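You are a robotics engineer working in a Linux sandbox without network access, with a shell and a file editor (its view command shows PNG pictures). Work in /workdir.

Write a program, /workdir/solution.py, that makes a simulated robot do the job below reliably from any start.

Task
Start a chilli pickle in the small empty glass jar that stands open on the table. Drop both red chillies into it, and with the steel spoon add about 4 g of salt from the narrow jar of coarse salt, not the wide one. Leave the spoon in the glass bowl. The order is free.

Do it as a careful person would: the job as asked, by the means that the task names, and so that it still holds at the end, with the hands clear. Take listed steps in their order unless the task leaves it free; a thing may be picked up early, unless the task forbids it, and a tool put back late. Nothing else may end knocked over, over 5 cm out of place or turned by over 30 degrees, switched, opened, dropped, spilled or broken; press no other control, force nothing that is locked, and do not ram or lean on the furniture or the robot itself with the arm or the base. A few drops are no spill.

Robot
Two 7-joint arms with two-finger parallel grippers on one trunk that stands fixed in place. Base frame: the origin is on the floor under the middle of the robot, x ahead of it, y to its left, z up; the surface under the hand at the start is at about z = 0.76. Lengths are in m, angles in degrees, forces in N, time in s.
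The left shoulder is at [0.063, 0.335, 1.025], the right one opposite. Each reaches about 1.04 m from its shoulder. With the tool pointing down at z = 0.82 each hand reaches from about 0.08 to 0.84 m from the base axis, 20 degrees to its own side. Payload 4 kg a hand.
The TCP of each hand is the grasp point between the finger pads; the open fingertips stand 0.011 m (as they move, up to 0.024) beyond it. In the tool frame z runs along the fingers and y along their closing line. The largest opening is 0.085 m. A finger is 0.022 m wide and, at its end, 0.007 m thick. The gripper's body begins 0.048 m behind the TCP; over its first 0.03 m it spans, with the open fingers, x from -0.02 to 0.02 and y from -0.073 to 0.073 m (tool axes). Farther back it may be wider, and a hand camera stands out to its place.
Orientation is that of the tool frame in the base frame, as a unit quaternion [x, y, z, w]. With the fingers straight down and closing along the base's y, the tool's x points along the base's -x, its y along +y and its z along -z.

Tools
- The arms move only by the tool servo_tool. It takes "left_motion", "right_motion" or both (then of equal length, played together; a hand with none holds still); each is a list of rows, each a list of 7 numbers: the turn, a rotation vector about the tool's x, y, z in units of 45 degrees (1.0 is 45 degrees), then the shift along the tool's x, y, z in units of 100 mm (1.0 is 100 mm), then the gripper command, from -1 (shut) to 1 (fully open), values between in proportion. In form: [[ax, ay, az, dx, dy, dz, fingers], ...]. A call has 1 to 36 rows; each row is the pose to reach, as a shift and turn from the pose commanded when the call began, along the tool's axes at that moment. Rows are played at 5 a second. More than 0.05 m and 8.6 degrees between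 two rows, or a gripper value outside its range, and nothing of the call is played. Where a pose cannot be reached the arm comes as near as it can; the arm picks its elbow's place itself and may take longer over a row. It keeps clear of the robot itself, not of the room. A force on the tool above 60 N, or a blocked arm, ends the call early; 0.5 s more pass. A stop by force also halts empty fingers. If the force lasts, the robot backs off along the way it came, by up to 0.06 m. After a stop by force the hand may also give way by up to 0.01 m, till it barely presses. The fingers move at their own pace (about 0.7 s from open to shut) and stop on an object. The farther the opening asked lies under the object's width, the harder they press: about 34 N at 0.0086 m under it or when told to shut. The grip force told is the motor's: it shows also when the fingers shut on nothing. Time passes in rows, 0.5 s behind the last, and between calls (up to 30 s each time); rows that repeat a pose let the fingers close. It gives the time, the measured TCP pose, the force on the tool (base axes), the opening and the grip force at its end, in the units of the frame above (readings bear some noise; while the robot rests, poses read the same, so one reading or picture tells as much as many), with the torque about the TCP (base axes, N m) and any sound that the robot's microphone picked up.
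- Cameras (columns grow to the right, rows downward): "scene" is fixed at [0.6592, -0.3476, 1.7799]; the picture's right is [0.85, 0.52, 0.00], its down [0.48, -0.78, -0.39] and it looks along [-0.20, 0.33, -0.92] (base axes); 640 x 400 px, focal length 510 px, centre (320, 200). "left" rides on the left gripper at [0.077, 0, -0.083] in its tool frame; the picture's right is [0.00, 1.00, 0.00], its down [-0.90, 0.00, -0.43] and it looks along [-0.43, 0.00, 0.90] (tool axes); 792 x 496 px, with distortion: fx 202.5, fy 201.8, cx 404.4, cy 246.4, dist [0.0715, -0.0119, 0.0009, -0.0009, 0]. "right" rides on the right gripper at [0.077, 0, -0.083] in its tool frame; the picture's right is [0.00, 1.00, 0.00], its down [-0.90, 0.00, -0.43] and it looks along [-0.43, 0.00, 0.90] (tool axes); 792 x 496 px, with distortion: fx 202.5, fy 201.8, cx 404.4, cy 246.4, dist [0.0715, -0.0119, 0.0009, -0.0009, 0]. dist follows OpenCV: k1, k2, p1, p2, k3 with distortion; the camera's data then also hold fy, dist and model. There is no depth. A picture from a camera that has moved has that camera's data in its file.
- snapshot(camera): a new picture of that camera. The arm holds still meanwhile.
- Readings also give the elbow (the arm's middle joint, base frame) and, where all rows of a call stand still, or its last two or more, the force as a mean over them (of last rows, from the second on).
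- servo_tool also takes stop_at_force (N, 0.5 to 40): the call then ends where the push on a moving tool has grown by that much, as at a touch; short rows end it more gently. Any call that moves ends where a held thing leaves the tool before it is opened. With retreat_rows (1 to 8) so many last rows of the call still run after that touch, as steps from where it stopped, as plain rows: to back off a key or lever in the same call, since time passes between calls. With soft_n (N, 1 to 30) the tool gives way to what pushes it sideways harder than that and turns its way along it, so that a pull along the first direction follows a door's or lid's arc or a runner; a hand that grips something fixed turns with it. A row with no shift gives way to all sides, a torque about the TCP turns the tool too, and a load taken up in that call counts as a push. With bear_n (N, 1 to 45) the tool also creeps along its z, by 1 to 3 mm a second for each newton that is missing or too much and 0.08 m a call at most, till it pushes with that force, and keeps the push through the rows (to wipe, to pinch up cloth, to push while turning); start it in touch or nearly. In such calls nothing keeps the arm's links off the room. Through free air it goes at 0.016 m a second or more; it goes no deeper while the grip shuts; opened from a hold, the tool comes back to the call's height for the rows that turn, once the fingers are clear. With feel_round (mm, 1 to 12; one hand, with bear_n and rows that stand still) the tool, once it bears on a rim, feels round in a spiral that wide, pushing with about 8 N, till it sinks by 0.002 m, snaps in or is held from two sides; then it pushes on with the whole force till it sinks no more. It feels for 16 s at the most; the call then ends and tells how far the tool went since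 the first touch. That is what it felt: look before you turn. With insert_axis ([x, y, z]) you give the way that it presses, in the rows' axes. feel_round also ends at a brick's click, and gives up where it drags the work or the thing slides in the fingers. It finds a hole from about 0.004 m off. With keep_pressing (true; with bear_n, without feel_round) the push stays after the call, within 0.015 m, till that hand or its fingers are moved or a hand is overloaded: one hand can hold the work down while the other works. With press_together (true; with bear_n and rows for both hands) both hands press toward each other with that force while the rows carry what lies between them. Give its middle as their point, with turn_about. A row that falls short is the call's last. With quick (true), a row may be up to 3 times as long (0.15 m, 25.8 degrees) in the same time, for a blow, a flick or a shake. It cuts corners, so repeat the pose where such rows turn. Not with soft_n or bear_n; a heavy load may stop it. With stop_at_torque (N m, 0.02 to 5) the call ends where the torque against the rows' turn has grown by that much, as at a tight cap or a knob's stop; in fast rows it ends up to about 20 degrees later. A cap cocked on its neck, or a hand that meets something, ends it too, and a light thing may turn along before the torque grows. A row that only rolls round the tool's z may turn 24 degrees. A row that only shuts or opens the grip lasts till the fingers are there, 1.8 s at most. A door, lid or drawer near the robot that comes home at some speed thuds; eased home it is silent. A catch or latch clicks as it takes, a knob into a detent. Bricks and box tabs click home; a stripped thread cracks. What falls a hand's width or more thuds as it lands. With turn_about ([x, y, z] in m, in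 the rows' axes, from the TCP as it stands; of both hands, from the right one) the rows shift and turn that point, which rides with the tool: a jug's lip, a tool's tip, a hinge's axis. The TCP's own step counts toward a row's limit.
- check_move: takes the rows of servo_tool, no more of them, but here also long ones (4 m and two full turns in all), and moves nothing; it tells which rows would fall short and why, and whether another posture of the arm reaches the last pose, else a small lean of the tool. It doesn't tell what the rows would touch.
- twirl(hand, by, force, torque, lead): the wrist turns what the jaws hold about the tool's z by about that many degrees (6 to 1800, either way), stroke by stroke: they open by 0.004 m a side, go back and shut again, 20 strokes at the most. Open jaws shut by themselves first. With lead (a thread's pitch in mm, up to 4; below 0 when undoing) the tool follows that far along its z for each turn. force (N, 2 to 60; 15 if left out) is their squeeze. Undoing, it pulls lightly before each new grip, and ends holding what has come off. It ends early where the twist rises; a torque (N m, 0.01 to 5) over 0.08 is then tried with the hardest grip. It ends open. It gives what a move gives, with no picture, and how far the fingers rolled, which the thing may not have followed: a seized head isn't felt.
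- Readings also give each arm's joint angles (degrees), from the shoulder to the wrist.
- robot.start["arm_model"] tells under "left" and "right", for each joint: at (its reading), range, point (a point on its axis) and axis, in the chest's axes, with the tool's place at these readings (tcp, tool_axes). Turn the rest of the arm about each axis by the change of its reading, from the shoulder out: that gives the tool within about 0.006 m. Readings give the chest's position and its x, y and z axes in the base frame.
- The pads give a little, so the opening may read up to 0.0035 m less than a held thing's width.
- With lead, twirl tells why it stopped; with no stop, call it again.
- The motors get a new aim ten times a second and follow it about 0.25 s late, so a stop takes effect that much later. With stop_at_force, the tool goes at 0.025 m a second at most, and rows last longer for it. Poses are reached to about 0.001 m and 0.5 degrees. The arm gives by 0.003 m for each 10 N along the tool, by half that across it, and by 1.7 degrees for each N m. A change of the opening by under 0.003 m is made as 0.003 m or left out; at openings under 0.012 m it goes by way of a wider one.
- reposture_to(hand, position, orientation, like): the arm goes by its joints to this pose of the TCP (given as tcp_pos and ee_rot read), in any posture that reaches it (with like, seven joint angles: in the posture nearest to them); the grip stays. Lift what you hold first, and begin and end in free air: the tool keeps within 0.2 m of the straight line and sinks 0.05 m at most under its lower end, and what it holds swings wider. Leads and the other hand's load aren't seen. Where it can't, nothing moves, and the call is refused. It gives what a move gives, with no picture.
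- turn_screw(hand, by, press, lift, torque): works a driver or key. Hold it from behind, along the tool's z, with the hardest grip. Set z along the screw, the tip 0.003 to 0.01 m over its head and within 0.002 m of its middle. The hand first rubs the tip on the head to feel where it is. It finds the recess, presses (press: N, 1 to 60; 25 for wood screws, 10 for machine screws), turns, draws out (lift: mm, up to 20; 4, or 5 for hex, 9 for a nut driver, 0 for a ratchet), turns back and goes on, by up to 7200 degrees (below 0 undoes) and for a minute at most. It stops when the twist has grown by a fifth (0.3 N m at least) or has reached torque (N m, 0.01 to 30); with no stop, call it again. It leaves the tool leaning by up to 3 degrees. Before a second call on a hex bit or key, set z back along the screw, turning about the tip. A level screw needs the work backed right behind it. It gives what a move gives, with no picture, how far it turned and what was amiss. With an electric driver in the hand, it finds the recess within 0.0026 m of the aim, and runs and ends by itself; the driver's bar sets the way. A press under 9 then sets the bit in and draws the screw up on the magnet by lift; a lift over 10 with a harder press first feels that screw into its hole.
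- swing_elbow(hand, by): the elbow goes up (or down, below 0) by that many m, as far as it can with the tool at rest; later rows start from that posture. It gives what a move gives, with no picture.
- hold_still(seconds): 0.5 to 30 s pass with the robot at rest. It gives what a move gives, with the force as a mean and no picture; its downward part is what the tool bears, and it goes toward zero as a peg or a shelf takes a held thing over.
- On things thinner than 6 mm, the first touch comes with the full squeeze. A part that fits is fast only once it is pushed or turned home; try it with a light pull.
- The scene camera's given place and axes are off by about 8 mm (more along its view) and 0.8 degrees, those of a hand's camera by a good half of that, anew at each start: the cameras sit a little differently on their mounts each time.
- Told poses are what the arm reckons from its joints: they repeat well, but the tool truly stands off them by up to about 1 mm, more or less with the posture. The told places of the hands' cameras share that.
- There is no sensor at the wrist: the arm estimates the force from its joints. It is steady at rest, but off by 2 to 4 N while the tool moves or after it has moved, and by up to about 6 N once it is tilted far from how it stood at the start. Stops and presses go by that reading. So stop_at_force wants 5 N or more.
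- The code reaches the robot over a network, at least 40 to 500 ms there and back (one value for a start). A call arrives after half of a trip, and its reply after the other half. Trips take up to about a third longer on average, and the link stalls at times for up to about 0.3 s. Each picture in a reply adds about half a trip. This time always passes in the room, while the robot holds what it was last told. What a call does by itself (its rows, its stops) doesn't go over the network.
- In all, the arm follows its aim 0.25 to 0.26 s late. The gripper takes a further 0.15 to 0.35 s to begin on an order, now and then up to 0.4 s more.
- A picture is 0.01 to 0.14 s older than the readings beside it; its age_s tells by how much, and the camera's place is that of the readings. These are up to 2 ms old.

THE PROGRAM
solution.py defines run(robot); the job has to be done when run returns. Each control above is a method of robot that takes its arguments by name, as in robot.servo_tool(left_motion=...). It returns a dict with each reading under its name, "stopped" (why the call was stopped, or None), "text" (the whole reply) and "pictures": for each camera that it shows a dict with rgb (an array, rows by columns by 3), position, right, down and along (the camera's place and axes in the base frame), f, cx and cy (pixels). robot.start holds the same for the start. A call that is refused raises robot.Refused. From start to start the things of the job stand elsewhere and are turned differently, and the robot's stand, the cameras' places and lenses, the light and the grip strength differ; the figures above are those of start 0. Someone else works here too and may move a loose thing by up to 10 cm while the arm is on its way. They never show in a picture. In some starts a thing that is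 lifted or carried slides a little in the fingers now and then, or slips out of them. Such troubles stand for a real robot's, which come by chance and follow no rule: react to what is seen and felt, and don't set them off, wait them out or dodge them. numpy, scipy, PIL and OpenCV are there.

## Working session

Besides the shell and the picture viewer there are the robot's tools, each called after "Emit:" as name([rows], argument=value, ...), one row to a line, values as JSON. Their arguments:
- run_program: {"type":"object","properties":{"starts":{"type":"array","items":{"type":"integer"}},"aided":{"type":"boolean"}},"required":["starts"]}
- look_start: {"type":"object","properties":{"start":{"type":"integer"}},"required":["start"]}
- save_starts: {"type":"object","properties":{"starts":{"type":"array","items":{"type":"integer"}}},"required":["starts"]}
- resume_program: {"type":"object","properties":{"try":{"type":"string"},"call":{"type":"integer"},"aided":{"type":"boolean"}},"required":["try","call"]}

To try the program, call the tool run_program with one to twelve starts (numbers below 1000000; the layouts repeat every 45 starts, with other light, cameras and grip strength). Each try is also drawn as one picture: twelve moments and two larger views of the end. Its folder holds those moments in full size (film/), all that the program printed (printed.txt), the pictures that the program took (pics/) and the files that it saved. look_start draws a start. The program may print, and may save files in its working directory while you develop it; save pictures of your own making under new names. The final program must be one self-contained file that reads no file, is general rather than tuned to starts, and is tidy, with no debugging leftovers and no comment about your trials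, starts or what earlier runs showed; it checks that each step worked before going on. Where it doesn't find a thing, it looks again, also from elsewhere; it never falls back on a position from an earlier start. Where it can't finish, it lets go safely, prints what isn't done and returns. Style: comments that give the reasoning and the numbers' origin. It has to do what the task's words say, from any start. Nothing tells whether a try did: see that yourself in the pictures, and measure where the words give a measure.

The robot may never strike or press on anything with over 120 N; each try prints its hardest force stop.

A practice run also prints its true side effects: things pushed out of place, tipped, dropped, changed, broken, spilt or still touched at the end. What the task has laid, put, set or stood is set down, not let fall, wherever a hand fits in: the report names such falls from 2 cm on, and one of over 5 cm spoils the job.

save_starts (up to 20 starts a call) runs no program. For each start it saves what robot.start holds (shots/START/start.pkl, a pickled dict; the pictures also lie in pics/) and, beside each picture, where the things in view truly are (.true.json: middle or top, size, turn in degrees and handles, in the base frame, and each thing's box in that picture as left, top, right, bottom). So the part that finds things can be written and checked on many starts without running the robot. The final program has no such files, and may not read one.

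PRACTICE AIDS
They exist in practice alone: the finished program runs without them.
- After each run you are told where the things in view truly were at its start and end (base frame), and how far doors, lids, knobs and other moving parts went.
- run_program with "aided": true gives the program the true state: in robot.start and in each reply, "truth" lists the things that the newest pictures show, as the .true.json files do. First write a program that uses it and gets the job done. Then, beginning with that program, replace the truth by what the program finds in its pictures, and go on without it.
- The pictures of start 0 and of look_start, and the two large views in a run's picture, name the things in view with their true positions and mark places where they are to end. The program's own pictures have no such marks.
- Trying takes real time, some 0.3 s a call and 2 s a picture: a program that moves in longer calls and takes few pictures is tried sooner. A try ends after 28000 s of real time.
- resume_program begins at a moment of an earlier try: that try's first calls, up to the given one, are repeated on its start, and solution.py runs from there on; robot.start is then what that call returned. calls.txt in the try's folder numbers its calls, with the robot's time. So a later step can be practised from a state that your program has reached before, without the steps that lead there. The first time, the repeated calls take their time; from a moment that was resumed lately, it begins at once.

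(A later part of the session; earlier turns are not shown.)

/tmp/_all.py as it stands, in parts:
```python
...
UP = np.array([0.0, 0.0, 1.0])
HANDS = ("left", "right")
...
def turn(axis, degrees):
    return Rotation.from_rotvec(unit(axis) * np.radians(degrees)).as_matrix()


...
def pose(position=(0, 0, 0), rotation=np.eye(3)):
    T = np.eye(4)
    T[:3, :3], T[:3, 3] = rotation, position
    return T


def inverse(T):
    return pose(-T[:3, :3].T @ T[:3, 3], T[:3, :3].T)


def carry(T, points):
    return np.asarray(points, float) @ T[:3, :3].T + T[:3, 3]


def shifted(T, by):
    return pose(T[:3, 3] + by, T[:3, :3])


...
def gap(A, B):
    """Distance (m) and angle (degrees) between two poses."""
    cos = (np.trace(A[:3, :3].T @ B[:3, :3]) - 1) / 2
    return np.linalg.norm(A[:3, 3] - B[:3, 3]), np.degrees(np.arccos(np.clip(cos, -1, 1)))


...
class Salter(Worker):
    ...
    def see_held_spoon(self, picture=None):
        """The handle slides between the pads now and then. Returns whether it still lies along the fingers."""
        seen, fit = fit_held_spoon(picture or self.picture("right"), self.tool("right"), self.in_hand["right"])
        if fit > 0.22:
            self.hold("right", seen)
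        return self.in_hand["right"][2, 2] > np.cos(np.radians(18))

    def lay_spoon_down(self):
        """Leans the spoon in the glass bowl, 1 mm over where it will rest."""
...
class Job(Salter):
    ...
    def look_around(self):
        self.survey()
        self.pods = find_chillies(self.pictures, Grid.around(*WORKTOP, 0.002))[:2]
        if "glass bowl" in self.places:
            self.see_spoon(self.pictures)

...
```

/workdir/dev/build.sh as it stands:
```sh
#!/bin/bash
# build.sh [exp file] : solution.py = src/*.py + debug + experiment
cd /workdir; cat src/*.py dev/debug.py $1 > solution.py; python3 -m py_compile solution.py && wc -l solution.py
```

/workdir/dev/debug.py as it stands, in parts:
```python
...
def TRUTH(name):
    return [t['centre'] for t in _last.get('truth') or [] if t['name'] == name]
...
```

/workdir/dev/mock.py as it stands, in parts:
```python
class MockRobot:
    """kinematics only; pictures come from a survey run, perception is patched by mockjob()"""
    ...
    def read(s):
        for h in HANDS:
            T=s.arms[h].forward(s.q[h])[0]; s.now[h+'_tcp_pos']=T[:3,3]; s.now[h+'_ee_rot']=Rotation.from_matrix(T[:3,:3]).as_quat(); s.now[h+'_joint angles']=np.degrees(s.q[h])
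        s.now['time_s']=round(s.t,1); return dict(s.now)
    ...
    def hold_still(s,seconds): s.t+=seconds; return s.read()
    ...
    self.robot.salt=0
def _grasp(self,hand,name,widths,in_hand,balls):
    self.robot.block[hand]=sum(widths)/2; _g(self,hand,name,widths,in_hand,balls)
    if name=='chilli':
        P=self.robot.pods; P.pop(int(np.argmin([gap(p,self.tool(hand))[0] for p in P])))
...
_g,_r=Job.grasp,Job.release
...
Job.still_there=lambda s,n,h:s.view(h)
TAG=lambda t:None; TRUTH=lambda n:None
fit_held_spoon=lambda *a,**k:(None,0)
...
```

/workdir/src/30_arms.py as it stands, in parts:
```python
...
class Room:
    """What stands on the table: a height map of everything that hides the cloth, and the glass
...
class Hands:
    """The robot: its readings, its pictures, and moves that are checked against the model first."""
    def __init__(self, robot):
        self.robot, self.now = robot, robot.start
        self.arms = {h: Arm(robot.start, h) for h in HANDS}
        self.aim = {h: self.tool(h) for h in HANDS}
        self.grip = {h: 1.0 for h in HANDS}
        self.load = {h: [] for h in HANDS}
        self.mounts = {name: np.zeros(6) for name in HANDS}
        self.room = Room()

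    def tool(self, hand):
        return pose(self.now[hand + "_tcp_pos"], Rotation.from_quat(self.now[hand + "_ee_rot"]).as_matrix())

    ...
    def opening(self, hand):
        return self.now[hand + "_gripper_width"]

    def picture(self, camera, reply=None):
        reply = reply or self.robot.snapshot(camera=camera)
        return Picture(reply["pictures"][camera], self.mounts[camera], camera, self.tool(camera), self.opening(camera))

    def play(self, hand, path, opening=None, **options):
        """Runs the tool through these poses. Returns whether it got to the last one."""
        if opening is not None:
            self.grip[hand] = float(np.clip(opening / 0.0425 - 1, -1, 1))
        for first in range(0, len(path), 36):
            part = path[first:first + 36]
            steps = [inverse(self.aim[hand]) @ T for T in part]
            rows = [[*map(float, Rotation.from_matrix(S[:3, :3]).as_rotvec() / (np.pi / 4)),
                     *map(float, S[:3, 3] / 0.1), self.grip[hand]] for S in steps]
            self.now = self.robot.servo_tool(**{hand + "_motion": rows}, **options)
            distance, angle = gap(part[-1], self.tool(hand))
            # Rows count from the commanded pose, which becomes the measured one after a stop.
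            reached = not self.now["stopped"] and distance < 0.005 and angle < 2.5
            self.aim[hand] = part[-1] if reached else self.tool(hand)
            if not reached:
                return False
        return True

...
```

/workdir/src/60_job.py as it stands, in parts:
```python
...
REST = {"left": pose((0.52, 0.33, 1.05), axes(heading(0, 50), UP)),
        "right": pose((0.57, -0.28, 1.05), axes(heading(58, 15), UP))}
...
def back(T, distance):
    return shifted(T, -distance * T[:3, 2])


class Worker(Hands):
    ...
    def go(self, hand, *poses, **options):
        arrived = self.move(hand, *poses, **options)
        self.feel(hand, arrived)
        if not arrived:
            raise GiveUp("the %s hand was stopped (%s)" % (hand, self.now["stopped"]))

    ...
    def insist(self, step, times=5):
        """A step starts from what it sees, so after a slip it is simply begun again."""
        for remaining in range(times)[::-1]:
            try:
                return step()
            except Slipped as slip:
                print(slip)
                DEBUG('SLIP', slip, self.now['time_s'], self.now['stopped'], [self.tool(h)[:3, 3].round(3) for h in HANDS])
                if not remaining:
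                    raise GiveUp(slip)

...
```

View /workdir/runs/015_start12/film.png

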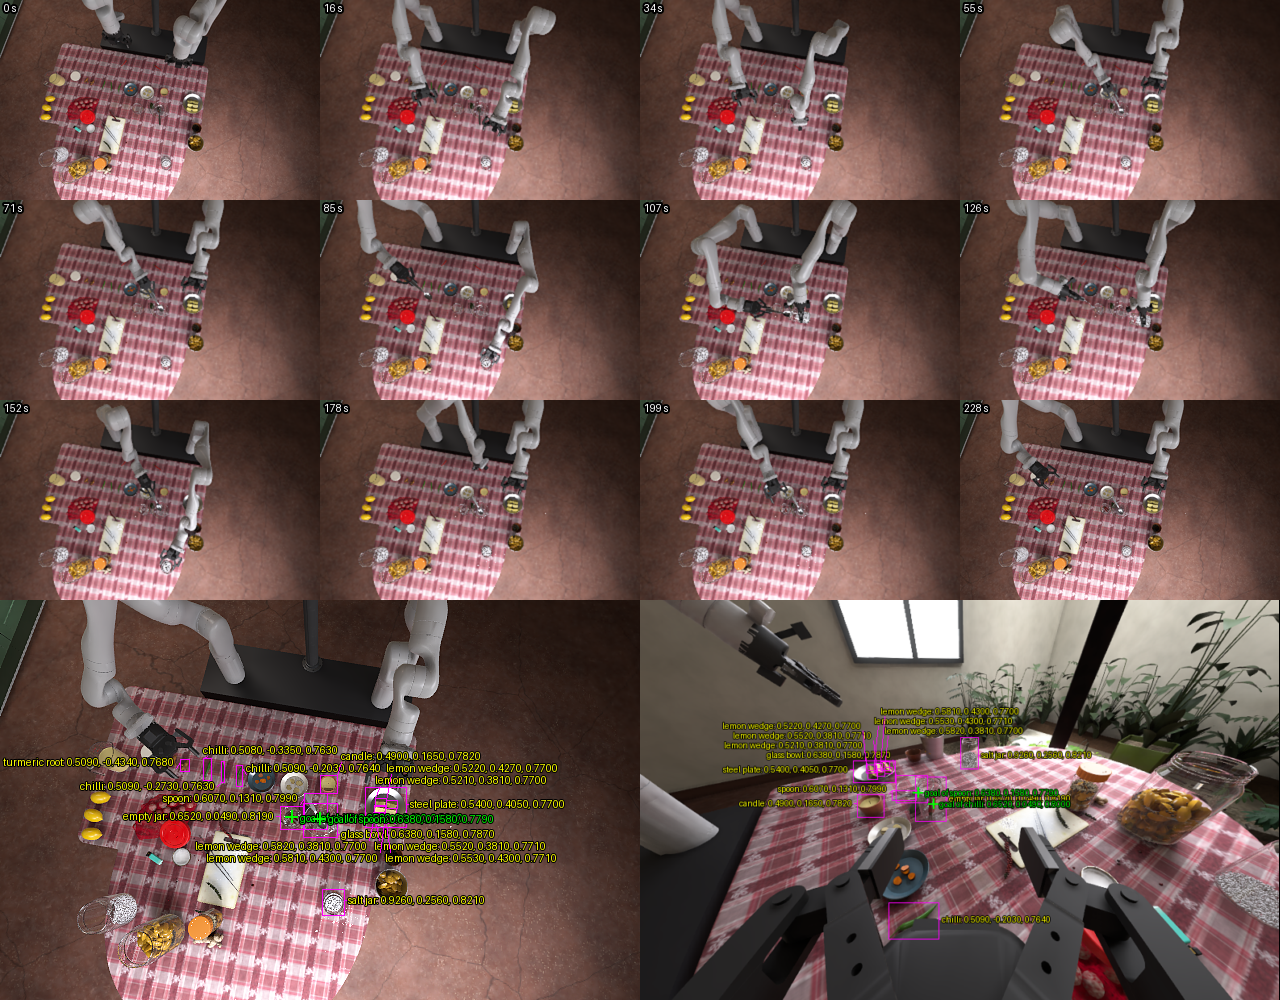

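```bash
cd /workdir && cat >> dev/debug.py <<'E'
class _Logged:
    def __init__(s, robot, hands): s.r, s.h, s.start, s.Refused = robot, hands, robot.start, robot.Refused
    def __getattr__(s, name):
        def call(**k):
            import sys
            r = getattr(s.r, name)(**k)
            if name != 'snapshot':
                hs = [h for h in HANDS if h + '_motion' in k or k.get('hand') == h] or HANDS
                chain = []; f = sys._getframe(1)
                while f and len(chain) < 6: chain.append(f.f_code.co_name); f = f.f_back
                with open('moves.txt', 'a') as f:
                    print(r['time_s'], name, [c for c in chain if c not in ('play', 'move', 'go')][:3], *[(h, len(k.get(h + '_motion', [])), r[h + '_tcp_pos'], np.round(r[h + '_joint angles']).astype(int).tolist(), r[h + '_gripper_width'], r[h + '_contact_force']) for h in hs],
                          r['stopped'], [l for l in r['text'].split('\n') if not l.startswith(('left_', 'right_', 'time_s', 'chest', 'truth'))], file=f)
            return r
        return call
def _init(self, robot, _plain=Hands.__init__): _plain(self, _Logged(robot, self))
Hands.__init__ = _init
E
python3 - <<'E'
s=open('/workdir/src/30_arms.py').read()
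s=s.replace('''            distance, angle = gap(part[-1], self.tool(hand))
            # Rows count from the commanded pose, which becomes the measured one after a stop.
            reached = not self.now["stopped"] and distance < 0.005 and angle < 2.5
''','''            self.stop = self.now["stopped"]
            for _ in range(3):      # near full stretch the arm takes longer to settle
                distance, angle = gap(part[-1], self.tool(hand))
                if self.stop or distance < 0.003 and angle < 1.5:
                    break
                DEBUG('   LATE', hand, round(distance, 4), round(angle, 1), self.now['time_s'])
                self.now = self.robot.hold_still(seconds=0.5)
            # Rows count from the commanded pose, which becomes the measured one after a stop.
            reached = not self.stop and distance < 0.008 and angle < 3
''')
s=s.replace('''        self.room = Room()

    def tool''','''        self.room = Room()
        self.stop = None            # why the last move was stopped

    def tool''')
open('/workdir/src/30_arms.py','w').write(s)
s=open('/workdir/src/60_job.py').read()
s=s.replace('''(hand, self.now["stopped"]))''','''(hand, self.stop))''').replace("self.now['time_s'], self.now['stopped'], [self.tool","self.now['time_s'], self.stop, [self.tool")
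open('/workdir/src/60_job.py','w').write(s)
E
cat > exp/grip.py <<'E'

ROLL = [0]
def from_behind(spoon):
    grip = spoon @ pose((0, 0, 0.017), turn([0, 0, 1], ROLL[0]))
    return [shifted(back(grip, 0.075), 0.02 * UP), back(grip, 0.05), grip, shifted(back(grip, 0.01), 0.09 * UP)]
def _grasp(self, hand, name, widths, in_hand, balls, _g=Job.grasp):
    _g(self, hand, name, (0, 0.016) if hand == 'right' else widths, in_hand, balls)
Job.grasp = _grasp
def where(job, what):
    job.picture('right'); c = TRUTH('spoon')
    DEBUG('IN HAND', ROLL[0], what, job.now['time_s'], job.opening('right'), [(1000 * carry(inverse(job.tool('right') @ job.in_hand['right']), x)).round(1) for x in c])
def run(robot):
    job = Job(robot)
    job.look_around()
    rest = REST['right']
    for roll in (0, -90, 0, -90):
        ROLL[0] = roll; REST['right'] = rest @ pose(rotation=turn([0, 0, 1], roll))
        try:
            job.insist(job.take_spoon)
            where(job, 'rest')
            for k in range(3):
                T = job.aim['right']
                job.go('right', shifted(T, [0, 0.08, -0.06]), shifted(T, [0.05, 0.08, 0]), shifted(T, [0.05, 0, 0]), T, step=0.012)
                where(job, 'carry')
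            if roll == 0: job.see_held_spoon()
            job.see_held_spoon = lambda *a: True
            job.lay_spoon_down(); del job.see_held_spoon
            DEBUG('LAID', TRUTH('spoon'))
        except (GiveUp, Slipped) as e:
            DEBUG('FAILED', roll, e); print(e)
            if job.held['right']: return
E
cat > /tmp/a.py <<'E'
import sys
exec(open('/workdir/dev/devlib.py').read()); exec(open('/workdir/dev/mock.py').read()); exec(open('/workdir/exp/grip.py').read())
DEBUG=lambda *a: print(*a, np.degrees(r.q['right']).round()) if a[0] in('IN HAND','FAILED','LAID') and a[2:3]!=('carry',) else None
for n in (5,12,8,11):
    r=ROBOT=MockRobot(n); run(r); print(r.t,r.reposes)
E
sed -i 's/^def _grasp(self,hand,name,widths,in_hand,balls):/def _grasp(self,hand,name,widths,in_hand,balls):/' dev/mock.py; sed -i 's/_g=Job.grasp):/_g0=Job.grasp):/; s/    _g(self, hand, name, (0, 0.016)/    _g0(self, hand, name, (0, 0.016)/' exp/grip.py; python3 /tmp/a.py
```

```text
Traceback (most recent call last):
  File "/tmp/a.py", line 5, in <module>
    r=ROBOT=MockRobot(n); run(r); print(r.t,r.reposes)
                          ~~~^^^
  File "<string>", line 20, in run
  File "<string>", line 11, in where
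TypeError: 'NoneType' object is not iterable
```

```bash
cd /workdir && sed -i 's/TRUTH=lambda n:None/TRUTH=lambda n:[]/' dev/mock.py; python3 /tmp/a.py
```

```text
IN HAND 0 rest 52.1 0.008 [] [-39.  32. -12. 112. 100. -71. -39.]
LAID [] [ 23.  32. -14. 130.  -4. -48.  10.]
IN HAND -90 rest 121.2 0.008 [] [-34.  32.  -6. 112.  99. -74.  52.]
LAID [] [ 27.  31. -10. 131.  -2. -47.  96.]
IN HAND 0 rest 169.2 0.008 [] [-40.  33. -14. 112. 101. -70. -39.]
LAID [] [ 23.  32. -15. 130.  -5. -48.  10.]
IN HAND -90 rest 238.5 0.008 [] [-35.  32.  -7. 112.  99. -74.  52.]
LAID [] [ 26.  31. -11. 131.  -3. -47.  97.]
271.19999999999993 0
IN HAND 0 rest 52.9 0.008 [] [-31.  32.  -1. 112.  98. -76.  52.]
LAID [] [ 23.  33. -22. 132.  -8. -49.  15.]
IN HAND -90 rest 99.5 0.008 [] [-13.  33.  24. 113.  93. -89. 144.]
LAID [] [ 39.  30.  -0. 133.   1. -48.  89.]
IN HAND 0 rest 148.7 0.008 [] [-38.  32. -10. 112. 100. -72.  52.]
LAID [] [ 27.  32. -16. 132.  -5. -49.  11.]
IN HAND -90 rest 198.5 0.008 [] [ -9.  34.  30. 113.  91. -92. 144.]
LAID [] [ 44.  30.   6. 133.   4. -49.  85.]
232.00000000000014 0
IN HAND 0 rest 58.5 0.008 [] [-23.  31.  10. 112.  96. -82. 143.]
LAID [] [ 26.  35. -23. 126.  -9. -45.  17.]
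IN HAND -90 rest 113.1 0.008 [] [ -21.   32.   13.  113.   95.  -84. -127.]
LAID [] [ 64.  34.  30. 127.  15. -47.  67.]
IN HAND 0 rest 163.7 0.008 [] [ -9.  34.  30. 113.  91. -93. 144.]
LAID [] [ 36.  33.  -9. 126.  -2. -45.   6.]
IN HAND -90 rest 214.7 0.008 [] [ -39.   32.  -12.  112.  100.  -71. -128.]
LAID [] [ 56.  33.  18. 127.   9. -45.  76.]
250.00000000000017 0
IN HAND 0 rest 58.7 0.008 [] [ -21.   32.   13.  113.   95.  -84. -127.]
LAID [] [ 54.  34.  22. 126.  11. -45. -18.]
IN HAND -90 rest 111.3 0.008 [] [-21.  32.  13. 112.  95. -84. -37.]
LAID [] [ 54.  34.  22. 126.  11. -45.  72.]
IN HAND 0 rest 157.1 0.008 [] [ -50.   35.  -28.  111.  105.  -62. -130.]
LAID [] [ 36.  33.  -2. 125.   0. -44.   1.]
IN HAND -90 rest 202.7 0.008 [] [-19.  32.  16. 113.  94. -85. -37.]
LAID [] [ 55.  34.  24. 126.  12. -45.  70.]
235.8000000000001 0
```

```bash
cd /workdir && sed -i 's/for roll in (0, -90, 0, -90):/for roll in (-90, -90, 0):/' exp/grip.py && dev/build.sh exp/grip.py
```

```text
1889 solution.py
```

Emit:
run_program(starts=[5,12,8,11], aided=true)

```text
start 5: the program ran to its end; ended at 240 s after 107 calls; force stops 0; side effects: none; picture: runs/016_start5/film.png
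truly, at the start (base frame, m): chilli middle [0.331, -0.124, 0.763], turned -177.0 degrees; empty jar middle [0.87, -0.073, 0.819], turned 153.0 degrees; chilli middle [0.391, -0.39, 0.764], turned -154.0 degrees; spoon middle [0.733, 0.11, 0.8], turned 13.0 degrees; salt jar middle [0.818, 0.228, 0.821], turned 152.0 degrees; glass bowl middle [0.688, 0.108, 0.787], turned -90.0 degrees; candle middle [0.54, 0.115, 0.782], turned -90.0 degrees; ginger slice middle [0.554, -0.002, 0.773], turned -170.0 degrees; ginger slice middle [0.552, -0.002, 0.768], turned -90.0 degrees; lemon wedge middle [0.571, 0.332, 0.77], turned -85.0 degrees; ginger slice middle [0.549, -0.031, 0.768], turned -20.0 degrees; white saucer middle [0.565, -0.02, 0.769], turned -90.0 degrees; ginger slice middle [0.583, -0.01, 0.768], turned 120.0 degrees; lemon wedge middle [0.602, 0.331, 0.771], turned -88.0 degrees; ginger slice middle [0.577, -0.041, 0.767], turned 50.0 degrees; lemon wedge middle [0.572, 0.377, 0.77], turned -98.0 degrees
truly, at the end (base frame, m): chilli middle [0.331, -0.124, 0.763], turned -177.0 degrees; empty jar middle [0.87, -0.073, 0.819], turned 153.0 degrees; chilli middle [0.391, -0.39, 0.764], turned -154.0 degrees; spoon middle [0.655, 0.083, 0.799], turned -144.0 degrees; salt jar middle [0.818, 0.228, 0.821], turned 152.0 degrees; glass bowl middle [0.688, 0.108, 0.787], turned -90.0 degrees; ginger slice middle [0.554, -0.002, 0.773], turned -170.0 degrees; ginger slice middle [0.552, -0.002, 0.768], turned -90.0 degrees; ginger slice middle [0.549, -0.031, 0.768], turned -20.0 degrees; ginger slice middle [0.583, -0.01, 0.768], turned 120.0 degrees; white saucer middle [0.565, -0.02, 0.769], turned -90.0 degrees; ginger slice middle [0.577, -0.041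, 0.767], turned 50.0 degrees; candle middle [0.54, 0.115, 0.782], turned -90.0 degrees; leafy twig middle [0.684, 0.032, 0.766], turned -90.0 degrees; turmeric slice middle [0.552, -0.13, 0.768], turned 120.0 degrees; turmeric slice middle [0.569, -0.147, 0.773], turned -170.0 degrees
the spoon slipped out of the left hand

start 12: the program ran to its end; ended at 196 s after 97 calls; force stops 0; side effects: none; picture: runs/016_start12/film.png
truly, at the start (base frame, m): chilli middle [0.284, 0.072, 0.763], turned -38.0 degrees; empty jar middle [0.661, -0.008, 0.819], turned 75.0 degrees; chilli middle [0.293, -0.211, 0.764], turned -125.0 degrees; spoon middle [0.683, 0.16, 0.8], turned 13.0 degrees; salt jar middle [1.007, 0.266, 0.821], turned 30.0 degrees; glass bowl middle [0.638, 0.158, 0.787], turned -90.0 degrees; candle middle [0.49, 0.165, 0.782], turned -90.0 degrees; ginger slice middle [0.504, 0.047, 0.773], turned -170.0 degrees; lemon wedge middle [0.521, 0.381, 0.77], turned -85.0 degrees; ginger slice middle [0.502, 0.048, 0.768], turned -90.0 degrees; lemon wedge middle [0.552, 0.381, 0.771], turned -88.0 degrees; ginger slice middle [0.533, 0.04, 0.768], turned 120.0 degrees; turmeric slice middle [0.497, -0.114, 0.767], turned 50.0 degrees; ginger slice middle [0.499, 0.019, 0.768], turned -20.0 degrees; white saucer middle [0.515, 0.03, 0.769], turned -90.0 degrees; turmeric slice middle [0.519, -0.097, 0.773], turned -170.0 degrees
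truly, at the end (base frame, m): chilli middle [0.284, 0.072, 0.763], turned -38.0 degrees; empty jar middle [0.661, -0.008, 0.819], turned 75.0 degrees; chilli middle [0.293, -0.211, 0.764], turned -125.0 degrees; spoon middle [0.606, 0.132, 0.799], turned -139.0 degrees; salt jar middle [1.007, 0.266, 0.821], turned 30.0 degrees; glass bowl middle [0.638, 0.158, 0.787], turned -90.0 degrees; ginger slice middle [0.504, 0.047, 0.773], turned -170.0 degrees; ginger slice middle [0.502, 0.048, 0.768], turned -90.0 degrees; ginger slice middle [0.499, 0.019, 0.768], turned -20.0 degrees; ginger slice middle [0.533, 0.04, 0.768], turned 120.0 degrees; white saucer middle [0.515, 0.03, 0.769], turned -90.0 degrees; ginger slice middle [0.527, 0.009, 0.767], turned 50.0 degrees; candle middle [0.49, 0.165, 0.782], turned -90.0 degrees; leafy twig middle [0.634, 0.082, 0.766], turned -90.0 degrees; turmeric slice middle [0.502, -0.08, 0.768], turned 120.0 degrees; turmeric slice middle [0.519, -0.097, 0.773], turned -170.0 degrees
the spoon could not be taken

start 8: the program ran to its end; ended at 175 s after 120 calls; force stops 0; side effects: none; picture: runs/016_start8/film.png
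truly, at the start (base frame, m): chilli middle [0.41, 0.039, 0.763], turned -6.0 degrees; empty jar middle [0.635, -0.004, 0.819], turned 68.0 degrees; chilli middle [0.411, -0.291, 0.764], turned -23.0 degrees; spoon middle [0.683, 0.21, 0.8], turned 13.0 degrees; salt jar middle [0.796, 0.047, 0.821], turned -34.0 degrees; glass bowl middle [0.638, 0.208, 0.787], turned -90.0 degrees; candle middle [0.49, 0.215, 0.782], turned -90.0 degrees; ginger slice middle [0.504, 0.098, 0.773], turned -170.0 degrees; ginger slice middle [0.502, 0.098, 0.768], turned -90.0 degrees; ginger slice middle [0.499, 0.069, 0.768], turned -20.0 degrees; white saucer middle [0.515, 0.08, 0.769], turned -90.0 degrees; ginger slice middle [0.533, 0.09, 0.768], turned 120.0 degrees; ginger slice middle [0.527, 0.059, 0.767], turned 50.0 degrees; turmeric slice middle [0.497, -0.064, 0.767], turned 50.0 degrees; chilli middle [0.509, -0.153, 0.764], turned -90.0 degrees; turmeric slice middle [0.519, -0.047, 0.773], turned -170.0 degrees
truly, at the end (base frame, m): chilli middle [0.41, 0.039, 0.763], turned -6.0 degrees; empty jar middle [0.635, -0.004, 0.819], turned 68.0 degrees; chilli middle [0.411, -0.291, 0.764], turned -23.0 degrees; spoon middle [0.608, 0.179, 0.799], turned -136.0 degrees; salt jar middle [0.796, 0.047, 0.821], turned -34.0 degrees; glass bowl middle [0.638, 0.208, 0.787], turned -90.0 degrees; ginger slice middle [0.504, 0.098, 0.773], turned -170.0 degrees; ginger slice middle [0.502, 0.098, 0.768], turned -90.0 degrees; ginger slice middle [0.533, 0.09, 0.768], turned 120.0 degrees; ginger slice middle [0.499, 0.069, 0.768], turned -20.0 degrees; white saucer middle [0.515, 0.08, 0.769], turned -90.0 degrees; ginger slice middle [0.527, 0.059, 0.767], turned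 50.0 degrees; candle middle [0.49, 0.215, 0.782], turned -90.0 degrees; leafy twig middle [0.634, 0.132, 0.766], turned -90.0 degrees; turmeric slice middle [0.502, -0.03, 0.768], turned 120.0 degrees; turmeric slice middle [0.517, -0.05, 0.768], turned -90.0 degrees
the spoon could not be taken
the spoon could not be taken

start 11: the program ran to its end; ended at 193 s after 80 calls; force stops 0; side effects: none; picture: runs/016_start11/film.png
truly, at the start (base frame, m): chilli middle [0.38, -0.229, 0.763], turned -30.0 degrees; empty jar middle [0.69, -0.06, 0.819], turned -105.0 degrees; chilli middle [0.388, 0.024, 0.764], turned 133.0 degrees; spoon middle [0.733, 0.16, 0.8], turned 13.0 degrees; salt jar middle [0.921, 0.044, 0.821], turned 61.0 degrees; glass bowl middle [0.688, 0.158, 0.787], turned -90.0 degrees; chilli middle [0.559, -0.203, 0.764], turned -90.0 degrees; turmeric slice middle [0.547, -0.114, 0.767], turned 50.0 degrees; turmeric slice middle [0.569, -0.097, 0.773], turned -170.0 degrees; chilli middle [0.559, -0.273, 0.763], turned -95.0 degrees; turmeric slice middle [0.576, -0.122, 0.769], turned -20.0 degrees; turmeric slice middle [0.552, -0.08, 0.768], turned 120.0 degrees; blue saucer middle [0.565, -0.105, 0.769], turned -90.0 degrees; turmeric slice middle [0.567, -0.1, 0.768], turned -90.0 degrees; chilli middle [0.558, -0.335, 0.763], turned -89.0 degrees
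truly, at the end (base frame, m): chilli middle [0.38, -0.229, 0.763], turned -30.0 degrees; empty jar middle [0.69, -0.06, 0.819], turned -105.0 degrees; spoon middle [0.656, 0.132, 0.799], turned -142.0 degrees; salt jar middle [0.921, 0.044, 0.821], turned 61.0 degrees; glass bowl middle [0.688, 0.158, 0.787], turned -90.0 degrees; ginger slice middle [0.554, 0.047, 0.773], turned -170.0 degrees; ginger slice middle [0.552, 0.048, 0.768], turned -90.0 degrees; ginger slice middle [0.549, 0.019, 0.768], turned -20.0 degrees; ginger slice middle [0.583, 0.04, 0.768], turned 120.0 degrees; white saucer middle [0.565, 0.03, 0.769], turned -90.0 degrees; ginger slice middle [0.577, 0.009, 0.767], turned 50.0 degrees; candle middle [0.54, 0.165, 0.782], turned -90.0 degrees; leafy twig middle [0.684, 0.082, 0.766], turned -90.0 degrees; turmeric slice middle [0.552, -0.08, 0.768], turned 120.0 degrees; turmeric slice middle [0.569, -0.097, 0.773], turned -170.0 degrees; turmeric slice middle [0.567, -0.1, 0.768], turned -90.0 degrees
the spoon could not be taken
the spoon could not be taken
```

```bash
cd /workdir && wc -l src/*.py dev/*.py exp/*.py && ls runs | tail -20
```

```text
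    95 src/10_geometry.py
   179 src/20_camera.py
   347 src/30_arms.py
   109 src/40_seeing.py
   114 src/45_spoon.py
    58 src/47_jar.py
    59 src/48_salt.py
   187 src/60_job.py
   453 src/70_salt.py
   203 src/80_chillies.py
    15 src/90_run.py
    95 dev/base.py
    16 dev/cam.py
    12 dev/crop.py
    39 dev/debug.py
    53 dev/devlib.py
    23 dev/exp1.py
    32 dev/kin.py
    49 dev/lib0.py
    70 dev/mock.py
    13 dev/mont.py
    15 dev/t.py
     7 dev/truth.py
    10 exp/chilli.py
    59 exp/e10.py
    71 exp/e12.py
    31 exp/grip.py
     0 exp/none.py
    13 exp/survey.py
  2427 total
012_start3
012_start5
012_start7
012_start8
013_start0
013_start10
013_start18
013_start2
014_start0
014_start10
014_start18
014_start2
015_start11
015_start12
015_start5
015_start8
016_start11
016_start12
016_start5
016_start8
```

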